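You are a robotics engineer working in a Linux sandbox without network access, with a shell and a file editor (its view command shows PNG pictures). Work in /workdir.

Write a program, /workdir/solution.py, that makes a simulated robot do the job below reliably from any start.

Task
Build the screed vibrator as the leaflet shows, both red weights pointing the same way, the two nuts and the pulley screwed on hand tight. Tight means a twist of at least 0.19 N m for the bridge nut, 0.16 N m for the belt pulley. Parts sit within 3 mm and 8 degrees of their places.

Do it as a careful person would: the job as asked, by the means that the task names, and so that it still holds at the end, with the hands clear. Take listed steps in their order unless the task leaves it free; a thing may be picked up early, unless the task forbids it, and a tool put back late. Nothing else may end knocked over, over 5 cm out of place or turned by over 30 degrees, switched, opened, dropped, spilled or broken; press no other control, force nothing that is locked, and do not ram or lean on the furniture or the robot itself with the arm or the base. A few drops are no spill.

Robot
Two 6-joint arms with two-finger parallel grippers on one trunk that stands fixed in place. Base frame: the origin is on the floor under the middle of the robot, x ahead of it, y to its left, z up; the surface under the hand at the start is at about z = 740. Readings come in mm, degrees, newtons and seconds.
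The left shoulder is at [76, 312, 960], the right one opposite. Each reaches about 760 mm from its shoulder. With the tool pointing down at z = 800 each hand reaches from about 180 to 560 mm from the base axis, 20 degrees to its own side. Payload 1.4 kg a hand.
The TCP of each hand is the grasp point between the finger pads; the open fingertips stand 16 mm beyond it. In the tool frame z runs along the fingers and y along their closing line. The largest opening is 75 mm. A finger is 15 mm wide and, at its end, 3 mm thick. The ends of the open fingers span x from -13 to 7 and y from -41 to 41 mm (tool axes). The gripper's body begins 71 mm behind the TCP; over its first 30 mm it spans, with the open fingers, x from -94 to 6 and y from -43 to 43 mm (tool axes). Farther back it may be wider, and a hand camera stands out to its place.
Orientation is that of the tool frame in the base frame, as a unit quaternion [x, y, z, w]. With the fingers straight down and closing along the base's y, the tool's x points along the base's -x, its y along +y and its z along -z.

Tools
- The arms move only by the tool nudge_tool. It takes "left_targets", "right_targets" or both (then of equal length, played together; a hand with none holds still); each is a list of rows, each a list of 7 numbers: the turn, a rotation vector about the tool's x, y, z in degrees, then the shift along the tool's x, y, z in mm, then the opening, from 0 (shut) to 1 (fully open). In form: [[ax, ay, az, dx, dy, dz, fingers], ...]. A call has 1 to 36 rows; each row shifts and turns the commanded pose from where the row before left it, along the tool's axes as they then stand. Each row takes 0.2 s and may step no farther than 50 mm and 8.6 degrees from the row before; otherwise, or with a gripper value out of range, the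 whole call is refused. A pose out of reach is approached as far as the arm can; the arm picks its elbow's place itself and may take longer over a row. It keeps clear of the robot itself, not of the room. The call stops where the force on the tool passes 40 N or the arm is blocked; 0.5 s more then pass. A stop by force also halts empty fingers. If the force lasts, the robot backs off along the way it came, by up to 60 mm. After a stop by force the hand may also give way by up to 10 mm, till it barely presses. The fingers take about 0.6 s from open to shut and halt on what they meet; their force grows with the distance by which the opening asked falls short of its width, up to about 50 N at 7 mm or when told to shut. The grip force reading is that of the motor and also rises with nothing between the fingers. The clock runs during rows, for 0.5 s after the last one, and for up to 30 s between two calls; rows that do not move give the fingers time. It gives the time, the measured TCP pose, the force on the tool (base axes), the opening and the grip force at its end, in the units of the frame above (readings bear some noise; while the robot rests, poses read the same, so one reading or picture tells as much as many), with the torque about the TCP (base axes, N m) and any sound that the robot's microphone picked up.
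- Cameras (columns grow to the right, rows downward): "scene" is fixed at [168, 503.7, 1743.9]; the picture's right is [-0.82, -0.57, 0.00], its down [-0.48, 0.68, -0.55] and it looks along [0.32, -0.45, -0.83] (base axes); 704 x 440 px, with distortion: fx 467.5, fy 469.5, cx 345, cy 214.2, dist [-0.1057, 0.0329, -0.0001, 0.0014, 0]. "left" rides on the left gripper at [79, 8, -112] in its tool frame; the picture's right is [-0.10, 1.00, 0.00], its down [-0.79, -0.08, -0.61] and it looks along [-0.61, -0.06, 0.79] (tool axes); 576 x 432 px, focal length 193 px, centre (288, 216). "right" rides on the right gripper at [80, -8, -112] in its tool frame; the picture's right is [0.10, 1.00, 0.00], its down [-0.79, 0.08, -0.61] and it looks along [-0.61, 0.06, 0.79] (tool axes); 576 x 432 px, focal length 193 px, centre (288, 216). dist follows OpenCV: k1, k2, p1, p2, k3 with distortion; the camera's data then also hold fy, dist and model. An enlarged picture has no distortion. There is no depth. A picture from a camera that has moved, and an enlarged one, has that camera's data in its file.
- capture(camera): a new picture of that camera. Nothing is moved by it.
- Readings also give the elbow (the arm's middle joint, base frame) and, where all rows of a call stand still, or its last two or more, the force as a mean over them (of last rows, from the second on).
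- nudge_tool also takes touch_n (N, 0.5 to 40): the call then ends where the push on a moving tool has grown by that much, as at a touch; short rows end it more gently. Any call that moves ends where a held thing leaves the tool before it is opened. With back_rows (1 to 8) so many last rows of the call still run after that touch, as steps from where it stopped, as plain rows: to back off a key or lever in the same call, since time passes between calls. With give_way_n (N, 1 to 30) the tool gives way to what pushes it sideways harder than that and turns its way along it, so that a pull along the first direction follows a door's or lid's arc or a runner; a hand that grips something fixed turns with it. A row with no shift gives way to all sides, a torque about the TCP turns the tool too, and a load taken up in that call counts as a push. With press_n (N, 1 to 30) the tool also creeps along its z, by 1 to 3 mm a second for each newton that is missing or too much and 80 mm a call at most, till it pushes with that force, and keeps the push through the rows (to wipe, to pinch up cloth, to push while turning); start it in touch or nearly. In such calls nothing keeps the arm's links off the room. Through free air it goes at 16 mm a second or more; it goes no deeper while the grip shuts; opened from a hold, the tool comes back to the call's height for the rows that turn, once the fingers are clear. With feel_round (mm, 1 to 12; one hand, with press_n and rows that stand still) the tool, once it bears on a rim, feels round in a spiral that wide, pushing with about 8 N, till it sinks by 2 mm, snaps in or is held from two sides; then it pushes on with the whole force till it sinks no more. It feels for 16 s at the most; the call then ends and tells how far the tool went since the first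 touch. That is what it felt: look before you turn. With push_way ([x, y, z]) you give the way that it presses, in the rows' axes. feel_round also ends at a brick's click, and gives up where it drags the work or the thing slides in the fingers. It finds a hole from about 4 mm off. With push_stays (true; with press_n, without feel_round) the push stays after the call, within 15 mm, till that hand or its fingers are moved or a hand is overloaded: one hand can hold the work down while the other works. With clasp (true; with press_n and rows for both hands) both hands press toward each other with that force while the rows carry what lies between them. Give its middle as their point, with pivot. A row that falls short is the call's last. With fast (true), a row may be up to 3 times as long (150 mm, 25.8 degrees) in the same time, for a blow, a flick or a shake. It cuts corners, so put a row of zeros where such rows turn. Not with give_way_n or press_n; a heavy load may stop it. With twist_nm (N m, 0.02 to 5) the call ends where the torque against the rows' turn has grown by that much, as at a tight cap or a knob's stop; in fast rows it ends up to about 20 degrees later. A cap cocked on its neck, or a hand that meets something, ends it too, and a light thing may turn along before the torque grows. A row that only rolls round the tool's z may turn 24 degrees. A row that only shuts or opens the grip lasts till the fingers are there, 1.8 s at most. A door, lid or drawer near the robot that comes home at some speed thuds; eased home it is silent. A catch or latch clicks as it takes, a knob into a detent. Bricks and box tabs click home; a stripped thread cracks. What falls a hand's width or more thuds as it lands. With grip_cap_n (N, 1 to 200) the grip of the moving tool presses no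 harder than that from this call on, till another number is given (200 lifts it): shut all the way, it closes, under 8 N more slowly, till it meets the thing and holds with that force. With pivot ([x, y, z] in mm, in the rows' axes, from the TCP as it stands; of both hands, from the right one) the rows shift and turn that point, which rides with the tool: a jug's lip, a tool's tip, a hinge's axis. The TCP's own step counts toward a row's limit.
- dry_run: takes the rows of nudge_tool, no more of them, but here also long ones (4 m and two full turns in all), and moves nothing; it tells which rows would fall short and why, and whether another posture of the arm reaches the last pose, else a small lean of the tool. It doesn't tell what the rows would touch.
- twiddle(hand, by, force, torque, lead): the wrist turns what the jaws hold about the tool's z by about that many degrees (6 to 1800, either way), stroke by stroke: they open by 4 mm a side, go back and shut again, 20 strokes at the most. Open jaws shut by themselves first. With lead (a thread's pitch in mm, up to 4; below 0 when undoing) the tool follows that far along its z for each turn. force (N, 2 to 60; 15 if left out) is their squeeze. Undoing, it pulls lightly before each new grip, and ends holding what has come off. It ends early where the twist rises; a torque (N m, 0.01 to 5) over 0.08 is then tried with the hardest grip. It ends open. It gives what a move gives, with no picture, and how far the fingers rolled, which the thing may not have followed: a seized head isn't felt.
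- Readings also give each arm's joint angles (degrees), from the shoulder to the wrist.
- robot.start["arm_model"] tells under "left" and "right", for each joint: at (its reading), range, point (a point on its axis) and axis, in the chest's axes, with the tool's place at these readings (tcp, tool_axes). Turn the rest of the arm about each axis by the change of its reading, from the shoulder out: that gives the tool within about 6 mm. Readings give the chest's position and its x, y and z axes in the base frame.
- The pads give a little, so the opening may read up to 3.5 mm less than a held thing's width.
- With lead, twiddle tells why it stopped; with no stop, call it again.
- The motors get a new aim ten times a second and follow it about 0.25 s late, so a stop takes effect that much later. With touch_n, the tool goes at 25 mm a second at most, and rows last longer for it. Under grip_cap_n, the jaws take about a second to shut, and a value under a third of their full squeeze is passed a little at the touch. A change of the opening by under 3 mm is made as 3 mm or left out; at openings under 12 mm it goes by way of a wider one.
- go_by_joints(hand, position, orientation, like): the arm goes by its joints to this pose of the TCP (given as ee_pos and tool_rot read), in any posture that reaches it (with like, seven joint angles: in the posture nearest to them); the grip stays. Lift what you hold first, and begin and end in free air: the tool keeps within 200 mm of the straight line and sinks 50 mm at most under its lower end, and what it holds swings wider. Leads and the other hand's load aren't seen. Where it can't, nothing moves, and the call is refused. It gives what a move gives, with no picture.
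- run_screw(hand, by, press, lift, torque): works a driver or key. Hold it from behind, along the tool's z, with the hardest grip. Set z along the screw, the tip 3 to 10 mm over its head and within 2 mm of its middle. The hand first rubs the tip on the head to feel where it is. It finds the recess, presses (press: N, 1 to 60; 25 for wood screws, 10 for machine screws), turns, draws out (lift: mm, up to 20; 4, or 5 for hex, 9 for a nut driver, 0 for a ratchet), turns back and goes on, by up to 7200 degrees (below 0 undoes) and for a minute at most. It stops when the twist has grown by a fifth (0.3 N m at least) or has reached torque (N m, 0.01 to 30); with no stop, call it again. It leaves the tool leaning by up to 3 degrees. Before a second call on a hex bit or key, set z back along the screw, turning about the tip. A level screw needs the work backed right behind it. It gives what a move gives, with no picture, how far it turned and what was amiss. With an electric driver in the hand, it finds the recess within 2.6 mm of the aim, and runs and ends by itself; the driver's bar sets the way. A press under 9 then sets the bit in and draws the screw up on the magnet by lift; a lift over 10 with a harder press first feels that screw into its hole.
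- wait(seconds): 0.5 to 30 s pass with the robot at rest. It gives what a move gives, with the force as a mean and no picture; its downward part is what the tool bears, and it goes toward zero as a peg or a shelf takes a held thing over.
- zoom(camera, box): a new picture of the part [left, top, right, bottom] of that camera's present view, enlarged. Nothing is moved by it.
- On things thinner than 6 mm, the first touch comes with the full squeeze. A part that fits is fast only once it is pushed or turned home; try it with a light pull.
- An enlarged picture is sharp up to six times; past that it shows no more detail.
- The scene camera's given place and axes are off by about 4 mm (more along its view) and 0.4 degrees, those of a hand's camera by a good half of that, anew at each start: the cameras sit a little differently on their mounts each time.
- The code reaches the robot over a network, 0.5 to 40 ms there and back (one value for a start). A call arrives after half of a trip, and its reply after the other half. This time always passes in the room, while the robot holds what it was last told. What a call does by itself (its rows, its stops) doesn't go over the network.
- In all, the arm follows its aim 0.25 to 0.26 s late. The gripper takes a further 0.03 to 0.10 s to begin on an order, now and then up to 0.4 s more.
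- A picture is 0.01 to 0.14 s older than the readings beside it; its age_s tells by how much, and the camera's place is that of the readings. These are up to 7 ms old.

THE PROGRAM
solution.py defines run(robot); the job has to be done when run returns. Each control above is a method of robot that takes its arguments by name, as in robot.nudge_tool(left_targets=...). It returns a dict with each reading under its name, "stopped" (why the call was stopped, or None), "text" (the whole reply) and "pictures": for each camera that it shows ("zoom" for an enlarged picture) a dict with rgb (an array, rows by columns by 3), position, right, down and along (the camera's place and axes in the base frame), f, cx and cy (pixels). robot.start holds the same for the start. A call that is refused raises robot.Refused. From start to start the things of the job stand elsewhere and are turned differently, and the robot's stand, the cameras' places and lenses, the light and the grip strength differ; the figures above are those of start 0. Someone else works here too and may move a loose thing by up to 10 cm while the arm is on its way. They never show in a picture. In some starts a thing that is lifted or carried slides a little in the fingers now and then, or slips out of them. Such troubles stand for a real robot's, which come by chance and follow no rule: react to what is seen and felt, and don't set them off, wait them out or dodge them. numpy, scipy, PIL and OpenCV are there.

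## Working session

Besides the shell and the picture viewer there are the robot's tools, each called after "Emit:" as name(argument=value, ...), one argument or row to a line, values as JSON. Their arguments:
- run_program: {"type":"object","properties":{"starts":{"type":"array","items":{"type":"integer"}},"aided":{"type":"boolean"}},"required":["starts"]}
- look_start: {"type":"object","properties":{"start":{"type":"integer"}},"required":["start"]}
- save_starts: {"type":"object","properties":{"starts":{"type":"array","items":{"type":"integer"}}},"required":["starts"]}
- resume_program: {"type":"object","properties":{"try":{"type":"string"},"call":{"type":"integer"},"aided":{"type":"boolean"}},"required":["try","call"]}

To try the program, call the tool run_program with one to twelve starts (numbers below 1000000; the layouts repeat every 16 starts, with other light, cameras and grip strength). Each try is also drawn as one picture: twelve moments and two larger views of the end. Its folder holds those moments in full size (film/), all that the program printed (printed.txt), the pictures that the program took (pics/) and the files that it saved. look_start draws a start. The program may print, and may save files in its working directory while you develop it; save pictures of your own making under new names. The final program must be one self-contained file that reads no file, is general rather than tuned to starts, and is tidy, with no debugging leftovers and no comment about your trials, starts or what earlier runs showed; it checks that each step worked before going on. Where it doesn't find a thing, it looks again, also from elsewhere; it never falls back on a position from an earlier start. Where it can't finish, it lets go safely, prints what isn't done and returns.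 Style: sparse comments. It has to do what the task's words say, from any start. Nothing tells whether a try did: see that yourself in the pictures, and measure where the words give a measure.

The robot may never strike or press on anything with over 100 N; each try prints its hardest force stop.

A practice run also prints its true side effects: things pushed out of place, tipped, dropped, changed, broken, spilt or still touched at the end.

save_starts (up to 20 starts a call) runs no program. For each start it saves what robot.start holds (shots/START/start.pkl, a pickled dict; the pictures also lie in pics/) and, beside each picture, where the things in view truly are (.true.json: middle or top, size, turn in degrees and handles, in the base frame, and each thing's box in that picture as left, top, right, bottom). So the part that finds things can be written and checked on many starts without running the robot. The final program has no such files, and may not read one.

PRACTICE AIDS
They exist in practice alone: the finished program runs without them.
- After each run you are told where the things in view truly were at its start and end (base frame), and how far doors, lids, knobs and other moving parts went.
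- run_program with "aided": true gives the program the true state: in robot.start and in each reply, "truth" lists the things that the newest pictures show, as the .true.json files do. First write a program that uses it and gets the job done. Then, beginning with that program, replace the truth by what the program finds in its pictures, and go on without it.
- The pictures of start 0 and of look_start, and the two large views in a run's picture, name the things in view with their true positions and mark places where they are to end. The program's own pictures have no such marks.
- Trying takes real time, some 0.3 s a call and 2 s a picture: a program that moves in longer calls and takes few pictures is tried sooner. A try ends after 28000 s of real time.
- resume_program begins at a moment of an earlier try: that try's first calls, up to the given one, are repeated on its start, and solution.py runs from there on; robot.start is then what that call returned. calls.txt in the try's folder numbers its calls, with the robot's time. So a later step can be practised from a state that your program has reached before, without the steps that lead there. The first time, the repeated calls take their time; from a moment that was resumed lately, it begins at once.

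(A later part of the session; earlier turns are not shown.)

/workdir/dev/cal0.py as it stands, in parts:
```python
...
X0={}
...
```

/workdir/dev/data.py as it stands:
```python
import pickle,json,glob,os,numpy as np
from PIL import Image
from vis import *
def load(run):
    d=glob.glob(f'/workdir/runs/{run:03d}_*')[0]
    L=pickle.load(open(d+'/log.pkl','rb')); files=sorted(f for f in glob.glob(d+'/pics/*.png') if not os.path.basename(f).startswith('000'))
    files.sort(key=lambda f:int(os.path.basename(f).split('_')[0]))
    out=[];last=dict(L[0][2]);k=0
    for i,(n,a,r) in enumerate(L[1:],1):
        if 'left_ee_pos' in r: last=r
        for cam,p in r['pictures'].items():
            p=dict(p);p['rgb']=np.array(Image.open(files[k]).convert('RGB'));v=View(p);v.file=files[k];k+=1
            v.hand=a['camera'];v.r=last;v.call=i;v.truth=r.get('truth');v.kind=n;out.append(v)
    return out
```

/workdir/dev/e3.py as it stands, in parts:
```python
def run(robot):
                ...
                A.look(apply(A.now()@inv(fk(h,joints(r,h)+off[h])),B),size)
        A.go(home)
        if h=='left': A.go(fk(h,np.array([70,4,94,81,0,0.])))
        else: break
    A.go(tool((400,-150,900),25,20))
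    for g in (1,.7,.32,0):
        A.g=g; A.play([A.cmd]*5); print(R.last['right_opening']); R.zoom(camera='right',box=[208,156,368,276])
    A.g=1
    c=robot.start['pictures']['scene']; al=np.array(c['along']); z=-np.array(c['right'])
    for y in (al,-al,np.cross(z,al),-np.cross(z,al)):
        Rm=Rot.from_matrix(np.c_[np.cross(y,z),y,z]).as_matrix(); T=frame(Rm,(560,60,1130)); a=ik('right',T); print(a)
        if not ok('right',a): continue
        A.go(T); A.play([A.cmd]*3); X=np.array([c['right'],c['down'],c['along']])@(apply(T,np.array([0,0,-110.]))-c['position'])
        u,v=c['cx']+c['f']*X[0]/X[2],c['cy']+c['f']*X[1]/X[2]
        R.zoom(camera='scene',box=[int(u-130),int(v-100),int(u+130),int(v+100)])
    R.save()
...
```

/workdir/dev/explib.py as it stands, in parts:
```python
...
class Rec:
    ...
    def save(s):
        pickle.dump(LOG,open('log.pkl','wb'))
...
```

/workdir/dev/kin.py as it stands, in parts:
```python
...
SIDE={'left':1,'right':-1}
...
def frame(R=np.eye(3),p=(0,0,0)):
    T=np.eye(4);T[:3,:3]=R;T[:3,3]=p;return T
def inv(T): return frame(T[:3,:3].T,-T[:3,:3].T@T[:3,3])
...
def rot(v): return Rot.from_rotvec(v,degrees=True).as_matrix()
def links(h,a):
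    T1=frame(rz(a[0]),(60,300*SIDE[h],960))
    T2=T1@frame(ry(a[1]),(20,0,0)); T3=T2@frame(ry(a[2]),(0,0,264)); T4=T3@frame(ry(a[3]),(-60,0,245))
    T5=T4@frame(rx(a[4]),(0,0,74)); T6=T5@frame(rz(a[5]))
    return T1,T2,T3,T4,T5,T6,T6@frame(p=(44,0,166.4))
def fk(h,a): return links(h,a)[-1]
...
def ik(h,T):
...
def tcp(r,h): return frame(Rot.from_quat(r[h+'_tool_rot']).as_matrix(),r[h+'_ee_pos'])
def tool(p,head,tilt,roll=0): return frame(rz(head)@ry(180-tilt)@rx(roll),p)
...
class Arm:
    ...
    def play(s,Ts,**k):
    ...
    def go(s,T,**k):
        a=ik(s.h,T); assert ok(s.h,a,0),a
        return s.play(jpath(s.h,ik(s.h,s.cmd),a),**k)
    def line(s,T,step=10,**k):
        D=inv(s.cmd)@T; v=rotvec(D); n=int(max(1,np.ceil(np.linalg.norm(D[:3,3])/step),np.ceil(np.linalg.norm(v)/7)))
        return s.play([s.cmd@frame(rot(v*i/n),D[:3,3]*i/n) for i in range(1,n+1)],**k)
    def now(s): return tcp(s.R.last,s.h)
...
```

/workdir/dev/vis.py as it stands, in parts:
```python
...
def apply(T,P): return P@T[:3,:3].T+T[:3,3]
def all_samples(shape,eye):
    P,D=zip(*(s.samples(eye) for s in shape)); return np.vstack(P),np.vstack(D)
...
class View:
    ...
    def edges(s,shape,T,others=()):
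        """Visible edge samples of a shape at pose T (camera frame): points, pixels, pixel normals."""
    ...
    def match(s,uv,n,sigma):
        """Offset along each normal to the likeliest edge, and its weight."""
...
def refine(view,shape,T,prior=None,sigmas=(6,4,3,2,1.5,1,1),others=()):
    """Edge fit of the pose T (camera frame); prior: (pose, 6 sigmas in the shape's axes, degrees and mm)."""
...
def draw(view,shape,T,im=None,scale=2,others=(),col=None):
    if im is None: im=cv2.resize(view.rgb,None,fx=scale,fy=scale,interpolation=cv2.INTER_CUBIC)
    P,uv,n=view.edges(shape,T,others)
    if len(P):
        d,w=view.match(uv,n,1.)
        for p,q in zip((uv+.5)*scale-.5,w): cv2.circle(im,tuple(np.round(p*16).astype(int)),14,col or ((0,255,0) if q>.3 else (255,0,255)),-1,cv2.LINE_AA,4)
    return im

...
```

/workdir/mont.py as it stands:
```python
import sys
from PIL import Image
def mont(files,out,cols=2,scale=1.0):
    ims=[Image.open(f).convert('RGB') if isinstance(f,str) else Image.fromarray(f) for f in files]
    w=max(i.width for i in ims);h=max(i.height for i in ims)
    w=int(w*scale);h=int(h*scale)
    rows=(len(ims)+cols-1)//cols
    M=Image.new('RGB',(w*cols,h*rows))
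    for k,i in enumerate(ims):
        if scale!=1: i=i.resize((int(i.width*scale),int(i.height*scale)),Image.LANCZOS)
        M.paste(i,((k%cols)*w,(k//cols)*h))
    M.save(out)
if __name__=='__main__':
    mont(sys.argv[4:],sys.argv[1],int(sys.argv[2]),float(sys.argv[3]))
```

View /workdir/v/a.png

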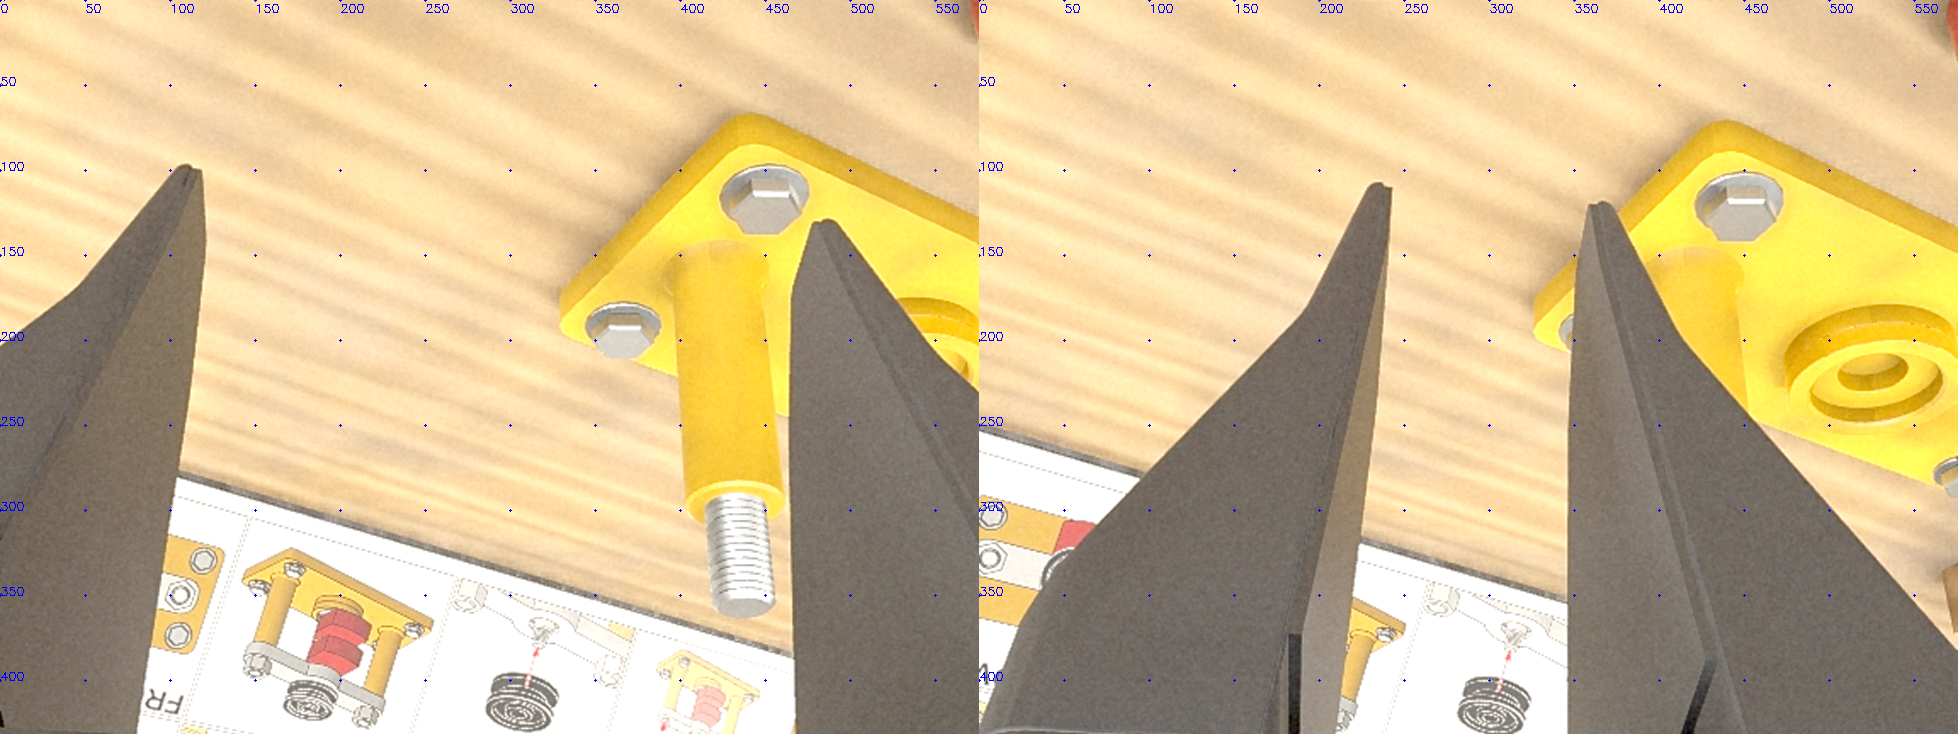

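```bash
cd /workdir; cat > dev/fing0.py <<'EOF'
import sys;sys.path.insert(0,'/workdir/dev')
from data import *
import cal0
from scipy.optimize import least_squares
np.set_printoptions(precision=2,suppress=True,linewidth=170)
X=cal0.X0['right']; f=696.3;c=np.array([287.5,215.5])
obs={'tip':[(75,-1,118,100),(75,1,478,131),(24,-1,243,110),(24,1,359,120)],'kink':[(75,-1,121,139),(75,1,465,173),(24,-1,242,150),(24,1,351,161)],'notch':[(24,-1,189,373),(24,1,433,388)],
'otip':[(75,-1,104,100),(75,1,492,132),(24,-1,229,111),(24,1,372,122)],'okink':[(75,-1,46,170),(24,-1,193,186),(24,1,416,202)]}
def res(x):
    o=[]
    for k,(n,L) in enumerate(obs.items()):
        p=x[1+3*k:4+3*k]
        for w,s,u,v in L:
            Q=apply(inv(X),np.array([p[0],s*(w/2+p[1])+x[0],p[2]])); o+=list(f*Q[:2]/Q[2]+c-(u,v))
    return np.r_[o,x[8]*10]
s=least_squares(res,np.zeros(16)); print(s.x[0],s.x[1:].reshape(-1,3),s.fun.std())
def onplane(u,v,y):
    d=X[:3,:3]@np.r_[(np.array([u,v])-c)/f,1]; return X[:3,3]+d*(y+s.x[0]-X[1,3])/d[1]
for a in [(80,431,-37.5),(105,280,-37.5),(467,431,37.5),(465,250,37.5),(0,315,-37.5),(575,300,37.5)]: print(a,onplane(*a))
EOF
python3 dev/fing0.py
```

```text
1.6819045123278316 [[  8.58  -0.23  12.91]
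 [ -0.95  -0.51  12.35]
 [ 18.34   0.97 -62.95]
 [  8.66   2.49  12.35]
 [  8.48   7.18 -13.97]] 3.216878287411415
(80, 431, -37.5) [-36.87 -35.82 -33.4 ]
(105, 280, -37.5) [-23.15 -35.82  -6.42]
(467, 431, 37.5) [-35.2   39.18 -29.47]
(465, 250, 37.5) [-13.19  39.18   0.07]
(0, 315, -37.5) [ 16.4  -35.82 -54.55]
(575, 300, 37.5) [ 14.09  39.18 -42.37]
```

```bash
cd /workdir; cat >> dev/vis.py <<'EOF'

from scipy.spatial import ConvexHull
class Wire:
    def __init__(s,points,counts):
        p=np.array(points,float); e=np.diff(p,axis=0)
        s.P=np.vstack([a+d*((np.arange(n)[:,None]+.5)/n) for a,d,n in zip(p,e,counts)])
        s.D=np.repeat(e/np.linalg.norm(e,axis=1)[:,None],counts,0)
    def samples(s,eye): return s.P,s.D
    def hides(s,P,eye): return np.zeros(len(P),bool)
EOF
cat > dev/fing1.py <<'EOF'
import sys;sys.path.insert(0,'/workdir/dev');sys.path.insert(0,'/workdir')
from fitbase import *
import cal0
G=dict(ax=8.6,az=12.6,t=2.7,kx=8.5,ky=7.3,kz=-14,oy=22,bx=-1,cx=-36,g=0)
def fingers(G,w):
    g=type('g',(),G);S=[]
    for s in (-1,1):
        y=lambda d:s*(w/2+g.g+d)
        S.append(Wire([(g.kx,y(g.oy),-38),(g.kx,y(g.ky),g.kz),(g.ax,y(g.t),g.az),(g.ax,y(0),g.az),(g.bx,y(0),g.az),(g.cx,y(0),-31)],[16,16,6,6,30]))
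    return S
V=load(5)[42:45]; X=cal0.X0['right']; T=inv(X)@frame(p=(0,1.7,0)); ws=[75,53,24]
for it in range(12):
    free=[k for k in G if k not in('ax','az','kx')]; H=np.eye(len(free)+3)*.05;b=np.zeros(len(free)+3)
    for v,w in zip(V,ws):
        S=fingers(G,w);P,uv,n=v.edges(S,T); d,wt=v.match(uv,n,max(1,5-it*.5)); Xc=apply(T,P); g=np.c_[n,-(n*Xc[:,:2]).sum(1)/Xc[:,2]]*v.f/Xc[:,2:]@T[:3,:3]
        wt=wt/(1+(d/max(1,5-it*.5))**2)
        K=np.c_[np.array([((all_samples(fingers({**G,k:G[k]+.05},w),0)[0][v.keep]-P)*g).sum(1)/.05 for k in free]).T,g]
        H+=K.T@(K*wt[:,None]);b+=K.T@(wt*d)
    x=np.linalg.solve(H,b); T=T@frame(p=x[-3:])
    for k,dx in zip(free,x): G[k]=round(float(G[k]+dx),2)
print(G,(X@T)[:3,3])
ims=[draw(v,fingers(G,w),T,scale=1.3) for v,w in zip(V[::2],ws[::2])]
out=[]
for s in range(16):
    d=pickle.load(open(f'/workdir/shots/{s}/start.pkl','rb'))
    for h in SIDE:
        v=View(d['pictures'][h]); Xn=inv(tcp(d,h))@v.told; T0=inv(Xn)
        best=max((refine(v,fingers(G,75),T0@frame(p=(a,b,c)),(T0,[.1,.1,.1,5,5,5]),sigmas=(4,3,2,2,1.5,1,1)) for a,b,c in [(0,0,0),(3,0,0),(-3,0,0),(0,3,0),(0,-3,0),(-3,0,5)]),key=lambda r:r[1])
        out.append([s,SIDE[h],*Xn[:3,3],*(Xn@best[0])[:3,3],best[1]])
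out=np.array(out);print(out[:8]);ok_=out[:,-1]>.6
print(ok_.sum(),out[ok_&(out[:,1]>0)].mean(0),out[ok_&(out[:,1]<0)].mean(0),out[ok_].std(0),sep='\n')
mont(ims,'/workdir/v/a.png',2)
EOF
python3 dev/fing1.py
```

```text
{'ax': 8.6, 'az': 12.6, 't': 2.68, 'kx': 8.5, 'ky': 7.56, 'kz': -14.69, 'oy': 17.21, 'bx': -4.67, 'cx': -35.43, 'g': 0.11} [-0.59  2.04  2.41]
[[   0.      1.     79.36    7.07 -111.75   -7.19    0.79    6.5     0.99]
 [   0.     -1.     79.14   -7.79 -112.61   -0.48    2.06    1.48    1.  ]
 [   1.      1.     78.95    7.51 -111.9    -2.4     0.42   -0.27    0.99]
 [   1.     -1.     79.46   -7.69 -112.41   -5.49   -0.08    4.88    1.  ]
 [   2.      1.     78.76    8.01 -111.93   -2.56   -0.54    1.88    0.99]
 [   2.     -1.     79.42   -7.84 -112.31   -3.1    -1.94    3.33    1.  ]
 [   3.      1.     79.89    7.   -111.63   -4.89   -1.62    1.71    1.  ]
 [   3.     -1.     79.46   -8.18 -112.51   -3.98   -0.      1.65    1.  ]]
32
[   7.5     1.     79.37    7.57 -111.84   -3.03   -0.41    2.56    0.99]
[   7.5    -1.     79.44   -7.91 -112.47   -2.36    0.14    1.47    0.99]
[4.61 1.   0.43 7.75 0.34 1.96 1.14 2.21 0.01]
```

View /workdir/v/a.png

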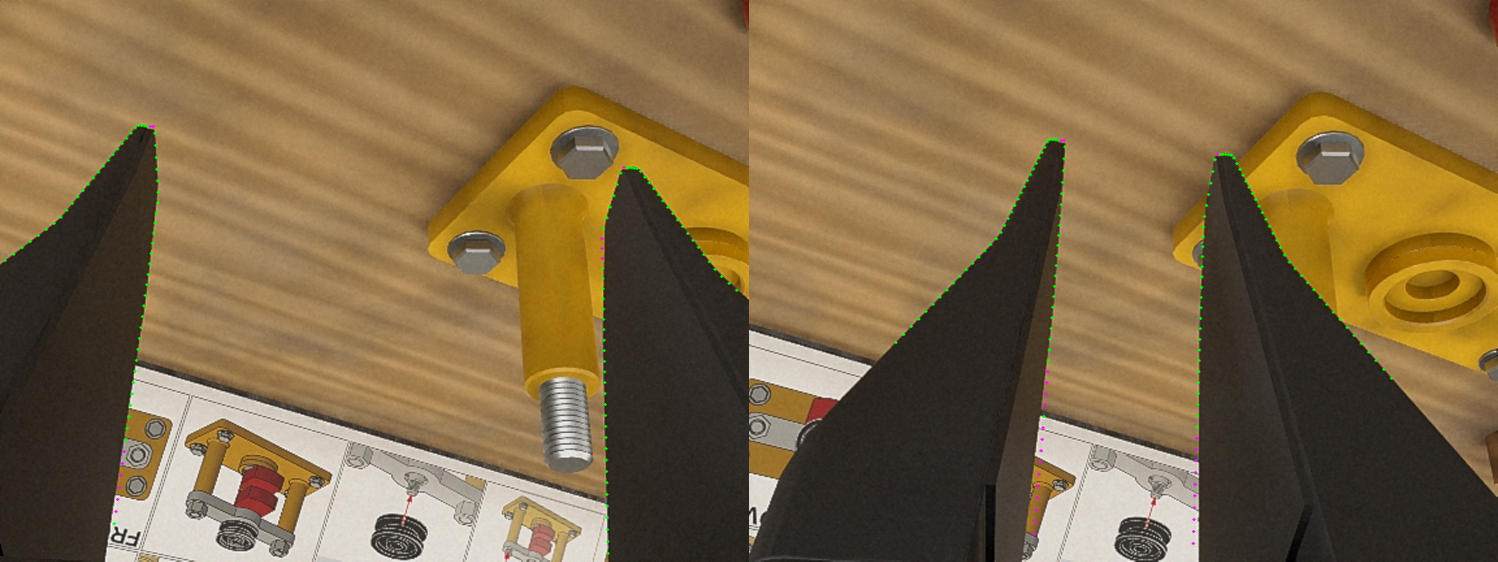

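```bash
cd /workdir
cat > dev/e4.py <<'EOF'
def run(robot):
    R=Rec(robot); rng=np.random.default_rng(3); h='left'; A=Arm(R,h)
    T0=tool((500,50,900),0,25); A.go(T0); print(ik(h,T0))
    def err(T): return A.now()[:3,3]-T[:3,3]
    def jerr(T): return ik(h,A.now())-ik(h,T)
    for j in range(6):
        o=[]
        for d in [.15]*12+[-.15]*16:
            a=ik(h,A.cmd);a[j]+=d;A.play([fk(h,a)]); o.append(jerr(A.cmd)[j])
        print('J',j+1,np.array(o))
    for mode in ('iter','dither'):
        E=[]
        for k in range(7):
            T=tool(T0[:3,3]+rng.uniform(-6,6,3),0,25); A.line(T); e=[]
            for i in range(6):
                if mode=='iter':
                    A.line(fk(h,ik(h,A.cmd)-jerr(T)))
                else:
                    a=ik(h,A.cmd)-(jerr(T)*.7 if i else 0); amp=np.array([.4,.7,.8,.8,.6,.6])
                    A.play([fk(h,a+amp*(-1)**n*(1-n/12)) for n in range(13)])
                e.append(np.hypot(*err(T)[:2]))
            T2=frame(p=(0,0,-5))@T; A.line(frame(p=(0,0,-5))@A.cmd,step=1)
            print(mode,np.array(e),err(T2))
    R.save()
EOF
cat dev/explib.py dev/kin.py dev/e4.py > solution.py
```

```text
(no output)
```

Emit:
run_program(
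  starts=[0],
)

```text
start 0: the program ran to its end; ended at 321 s after 281 calls; force stops 0; side effects: none; picture: runs/006_start0/film.png
truly, at the start (base frame, mm): sealed bearing middle [527.0, 433.0, 746.0], turned -153.0 degrees; vibrator shaft middle [502.0, 280.0, 791.0], turned -90.0 degrees; eccentric weight middle [395.0, 4.0, 749.0], turned -145.0 degrees; brass spacer middle [337.0, 166.0, 746.0], turned -17.0 degrees; eccentric weight middle [433.0, -167.0, 749.0], turned 69.0 degrees; sealed bearing middle [712.0, 381.0, 746.0], turned 69.0 degrees; bearing bridge middle [572.0, -321.0, 747.0], turned 118.0 degrees; bridge nut middle [421.0, 115.0, 746.0], turned 77.0 degrees; bridge nut middle [514.0, 329.0, 746.0], turned 152.0 degrees; belt pulley middle [401.0, -424.0, 750.0], turned -50.0 degrees
truly, at the end (base frame, mm): sealed bearing middle [527.0, 433.0, 746.0], turned -153.0 degrees; vibrator shaft middle [502.0, 280.0, 791.0], turned -90.0 degrees; eccentric weight middle [395.0, 4.0, 749.0], turned -145.0 degrees; brass spacer middle [337.0, 166.0, 746.0], turned -17.0 degrees; eccentric weight middle [433.0, -167.0, 749.0], turned 69.0 degrees; sealed bearing middle [712.0, 381.0, 746.0], turned 69.0 degrees; bearing bridge middle [572.0, -321.0, 747.0], turned 118.0 degrees; bridge nut middle [421.0, 115.0, 746.0], turned 77.0 degrees; bridge nut middle [514.0, 329.0, 746.0], turned 152.0 degrees; belt pulley middle [401.0, -424.0, 750.0], turned -50.0 degrees; shaft block middle [600.0, 250.0, 755.0], turned -90.0 degrees; leaflet middle [847.0, 6.0, 873.0], turned -92.0 degrees
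[-31.4   43.17  63.85  51.27 -12.72 -28.95]
J 1 [ 0.   -0.06 -0.02 -0.15 -0.2  -0.19 -0.26 -0.24 -0.21 -0.26 -0.2  -0.21 -0.11  0.1   0.01  0.05  0.11  0.18  0.14 -0.01  0.19  0.07  0.1   0.21  0.15  0.17
  0.08 -0.05]
J 2 [-0.31 -0.43 -0.18 -0.33 -0.55 -0.41 -0.43 -0.64 -0.53 -0.67 -0.71 -0.56 -0.36 -0.2  -0.13  0.18  0.12  0.41  0.42  0.6   0.69  0.19  0.41  0.5   0.6   0.39
  0.47  0.65]
J 3 [-0.59 -0.14  0.14  0.03  0.17  0.12  0.51  0.16  0.16  0.57 -0.23 -0.23 -0.24 -0.62 -0.29 -0.59 -0.81 -0.79 -0.6  -0.45  0.04 -0.15 -0.46 -0.08 -0.26 -0.07
 -0.09 -0.79]
J 4 [ 0.44  0.27 -0.09  0.03 -0.12 -0.36 -0.28 -0.03 -0.14 -0.34 -0.48  0.12  0.27  0.64  0.61  0.13  0.39  0.57  0.56 -0.21 -0.15 -0.    0.17  0.56  0.33  0.49
  0.02  0.14]
J 5 [-0.28 -0.45 -0.16 -0.33 -0.48  0.06 -0.12 -0.27 -0.49 -0.   -0.18 -0.33 -0.18 -0.03  0.05 -0.28 -0.15  0.13  0.28 -0.01  0.12 -0.    0.15  0.23  0.22  0.37
  0.25  0.4 ]
J 6 [-0.05 -0.16 -0.31 -0.2  -0.25 -0.4  -0.07 -0.2  -0.33 -0.04 -0.2  -0.33 -0.2  -0.05  0.1  -0.05  0.1   0.25  0.2   0.19  0.34  0.25  0.41  0.06  0.21  0.16
  0.39  0.24]
iter [1.   0.71 0.4  0.94 1.2  0.28] [-1.23  0.76 -2.02]
iter [0.54 0.57 0.25 0.26 0.69 1.  ] [ 0.21 -0.23  3.  ]
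iter [0.42 1.3  1.52 0.46 0.45 1.66] [0.75 0.88 1.39]
iter [1.53 0.84 1.9  1.54 1.06 0.17] [0.64 0.21 1.7 ]
iter [0.79 0.46 0.36 0.7  0.4  0.5 ] [-0.27 -1.94  1.15]
iter [0.74 0.22 0.13 0.11 0.23 0.71] [-0.68  0.79 -0.88]
iter [0.82 0.77 0.32 0.24 0.9  0.96] [1.55 0.59 6.38]
dither [1.46 0.58 0.28 0.57 0.55 1.32] [-0.08 -0.68  3.43]
dither [1.77 2.13 1.54 0.93 0.51 0.32] [-1.1   0.48 -2.96]
dither [1.2  2.6  0.26 1.18 1.96 2.06] [-0.18  0.34  0.72]
dither [1.57 1.07 1.08 1.52 0.92 0.09] [0.81 0.11 1.47]
dither [1.75 0.54 0.5  0.81 0.09 0.53] [-0.38  0.41  0.64]
dither [1.73 1.7  1.43 0.9  1.4  2.03] [-0.58  0.8   0.83]
dither [2.11 1.81 1.51 1.03 1.26 0.74] [0.28 1.24 1.91]
```

```bash
cd /workdir; d=$(ls -d runs/* | tail -1); head -14 $d/printed.txt
```

```text
[-31.4   43.17  63.85  51.27 -12.72 -28.95]
J 1 [ 0.   -0.06 -0.02 -0.15 -0.2  -0.19 -0.26 -0.24 -0.21 -0.26 -0.2  -0.21 -0.11  0.1   0.01  0.05  0.11  0.18  0.14 -0.01  0.19  0.07  0.1   0.21  0.15  0.17
  0.08 -0.05]
J 2 [-0.31 -0.43 -0.18 -0.33 -0.55 -0.41 -0.43 -0.64 -0.53 -0.67 -0.71 -0.56 -0.36 -0.2  -0.13  0.18  0.12  0.41  0.42  0.6   0.69  0.19  0.41  0.5   0.6   0.39
  0.47  0.65]
J 3 [-0.59 -0.14  0.14  0.03  0.17  0.12  0.51  0.16  0.16  0.57 -0.23 -0.23 -0.24 -0.62 -0.29 -0.59 -0.81 -0.79 -0.6  -0.45  0.04 -0.15 -0.46 -0.08 -0.26 -0.07
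 -0.09 -0.79]
J 4 [ 0.44  0.27 -0.09  0.03 -0.12 -0.36 -0.28 -0.03 -0.14 -0.34 -0.48  0.12  0.27  0.64  0.61  0.13  0.39  0.57  0.56 -0.21 -0.15 -0.    0.17  0.56  0.33  0.49
  0.02  0.14]
J 5 [-0.28 -0.45 -0.16 -0.33 -0.48  0.06 -0.12 -0.27 -0.49 -0.   -0.18 -0.33 -0.18 -0.03  0.05 -0.28 -0.15  0.13  0.28 -0.01  0.12 -0.    0.15  0.23  0.22  0.37
  0.25  0.4 ]
J 6 [-0.05 -0.16 -0.31 -0.2  -0.25 -0.4  -0.07 -0.2  -0.33 -0.04 -0.2  -0.33 -0.2  -0.05  0.1  -0.05  0.1   0.25  0.2   0.19  0.34  0.25  0.41  0.06  0.21  0.16
  0.39  0.24]
iter [1.   0.71 0.4  0.94 1.2  0.28] [-1.23  0.76 -2.02]
```

```bash
cd /workdir; cat > dev/stiff.py <<'EOF'
import sys;sys.path.insert(0,'/workdir/dev')
from data import *
np.set_printoptions(precision=2,suppress=True,linewidth=170)
L=pickle.load(open('runs/006_start0/log.pkl','rb')); h='left'; cmd=tcp(L[0][2],h); E=[];Tq=[]
def jac(h,a):
    T=links(h,a); ax=np.array([T[0][:3,2],T[1][:3,1],T[2][:3,1],T[3][:3,1],T[4][:3,0],T[5][:3,2]])
    return np.vstack([np.cross(ax,[(T[6][:3,3]-t[:3,3])/1000 for t in T[:6]]).T,ax.T])
for n,k,r in L[1:]:
    for row in k[h+'_targets']: cmd=cmd@frame(rot(row[:3]),row[3:6])
    a=ik(h,tcp(r,h)); E.append(ik(h,cmd)-a); Tq.append(jac(h,a).T@np.r_[r[h+'_ft_force'],r[h+'_torque']])
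E=np.radians(E);Tq=np.array(Tq)
for j in range(6):
    p=np.polyfit(E[:,j],Tq[:,j],1); print(j+1,p,np.corrcoef(E[:,j],Tq[:,j])[0,1],np.degrees(E[:,j].mean()),np.degrees(E[:,j].std()),np.percentile(Tq[:,j],[3,97]))
J=jac(h,a); C=J@np.diag(1/np.array([80,80,80,10,10,10.]))@J.T; print(C[:3,:3]*1000)
def ray(s,u,v):
    c=pickle.load(open(f'shots/{s}/start.pkl','rb'))['pictures']['scene']
    x=cv2.undistortPoints(np.array([[[u,v]]],float),np.array([[c['f'],0,c['cx']],[0,c['fy'],c['cy']],[0,0,1]]),np.array(c['dist'],float))[0,0]
    return np.array(c['position']),np.array(c['along'])+x[0]*np.array(c['right'])+x[1]*np.array(c['down'])
for z in (860,880,900):
    o=[]
    for s,u,v in ((2,365,314),(2,489,372),(7,437,337),(7,551,362),(9,92,304),(9,224,297),(0,570,172),(0,657,204)):
        p,d=ray(s,u,v); o.append((p+d*(z-p[2])/d[2])[:2].round())
    print(z,*o)
EOF
python3 dev/stiff.py
```

```text
1 [-23.94   0.06] -0.13744173041222998 0.09059007722758768 0.11220783131927428 [-0.63  0.63]
2 [-6.6   0.08] -0.04075758392553187 -0.055651400623089854 0.29763208997588375 [-1.41  1.97]
3 [-33.26   0.02] -0.15689934711520034 -0.07227986623898143 0.4182578406340367 [-2.96  3.68]
4 [21.44  0.03] 0.09989745432910899 -0.029903511407623817 0.3198816462719756 [-2.35  2.74]
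5 [-1.59 -0.  ] -0.03719716082784359 0.03353212483206153 0.14388942171074595 [-0.2   0.22]
6 [-4.91  0.01] -0.10783536429311226 0.03421023414204536 0.15006291788593815 [-0.22  0.25]
[[ 6.21 -0.38  2.37]
 [-0.38  6.46 -1.14]
 [ 2.37 -1.14  4.36]]
860 [148. 458.] [-70. 426.] [178. 388.] [-77. 397.] [ -84. -401.] [ 175. -408.] [ 118. -396.] [ -95. -428.]
880 [141. 468.] [-70. 437.] [182. 394.] [-67. 403.] [ -72. -411.] [ 180. -418.] [ 119. -376.] [ -89. -407.]
900 [135. 479.] [-70. 449.] [186. 400.] [-58. 408.] [ -60. -421.] [ 185. -427.] [ 120. -356.] [ -83. -386.]
```

```bash
cd /workdir && ls -la . dev runs v | head -120
```

```text
.:
total 48
drwxr-xr-x  8 agent agent 4096 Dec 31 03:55 .
drwxr-xr-x 22 root  root  4096 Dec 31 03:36 ..
drwxr-xr-x  2 agent agent 4096 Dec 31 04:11 dev
-rw-r--r--  1 agent agent  612 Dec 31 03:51 mont.py
drwxr-xr-x  2 agent agent 4096 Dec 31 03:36 pics
drwxr-xr-x  7 agent agent 4096 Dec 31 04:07 runs
drwxr-xr-x 18 agent agent 4096 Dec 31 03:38 shots
-rw-r--r--  1 agent agent 6408 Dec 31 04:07 solution.py
drwxr-xr-x  3 agent agent 4096 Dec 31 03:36 start0
drwxr-xr-x  2 agent agent 4096 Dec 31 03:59 v

dev:
total 84
drwxr-xr-x 2 agent agent 4096 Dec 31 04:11 .
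drwxr-xr-x 8 agent agent 4096 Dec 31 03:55 ..
-rw-r--r-- 1 agent agent 1937 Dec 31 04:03 cal0.py
-rw-r--r-- 1 agent agent  707 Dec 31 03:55 cam0.py
-rw-r--r-- 1 agent agent  727 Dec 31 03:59 data.py
-rw-r--r-- 1 agent agent 1241 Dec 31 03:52 e1.py
-rw-r--r-- 1 agent agent  813 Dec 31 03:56 e2.py
-rw-r--r-- 1 agent agent 2054 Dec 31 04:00 e3.py
-rw-r--r-- 1 agent agent 1058 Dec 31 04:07 e4.py
-rw-r--r-- 1 agent agent 1687 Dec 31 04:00 err1.py
-rw-r--r-- 1 agent agent 1506 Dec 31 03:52 explib.py
-rw-r--r-- 1 agent agent 1103 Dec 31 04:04 fing0.py
-rw-r--r-- 1 agent agent 1856 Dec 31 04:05 fing1.py
-rw-r--r-- 1 agent agent 3511 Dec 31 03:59 fitbase.py
-rw-r--r-- 1 agent agent 2977 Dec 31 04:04 fitparts.py
-rw-r--r-- 1 agent agent 3844 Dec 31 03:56 kin.py
-rw-r--r-- 1 agent agent  905 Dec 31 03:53 kin0.py
-rw-r--r-- 1 agent agent 1482 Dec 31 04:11 stiff.py
-rw-r--r-- 1 agent agent 9434 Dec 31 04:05 vis.py

runs:
total 28
drwxr-xr-x 7 agent agent 4096 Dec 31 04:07 .
drwxr-xr-x 8 agent agent 4096 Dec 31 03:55 ..
drwxr-xr-x 4 agent agent 4096 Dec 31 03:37 001_start0
drwxr-xr-x 4 agent agent 4096 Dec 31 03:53 003_start0
drwxr-xr-x 4 agent agent 4096 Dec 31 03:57 004_start0
drwxr-xr-x 4 agent agent 4096 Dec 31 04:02 005_start0
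drwxr-xr-x 4 agent agent 4096 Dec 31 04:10 006_start0

v:
total 1736
drwxr-xr-x 2 agent agent    4096 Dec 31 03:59 .
drwxr-xr-x 8 agent agent    4096 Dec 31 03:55 ..
-rw-r--r-- 1 agent agent 1066029 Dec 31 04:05 a.png
-rw-r--r-- 1 agent agent  599086 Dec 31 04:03 b.png
-rw-r--r-- 1 agent agent   95858 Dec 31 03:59 cal4.pkl
```

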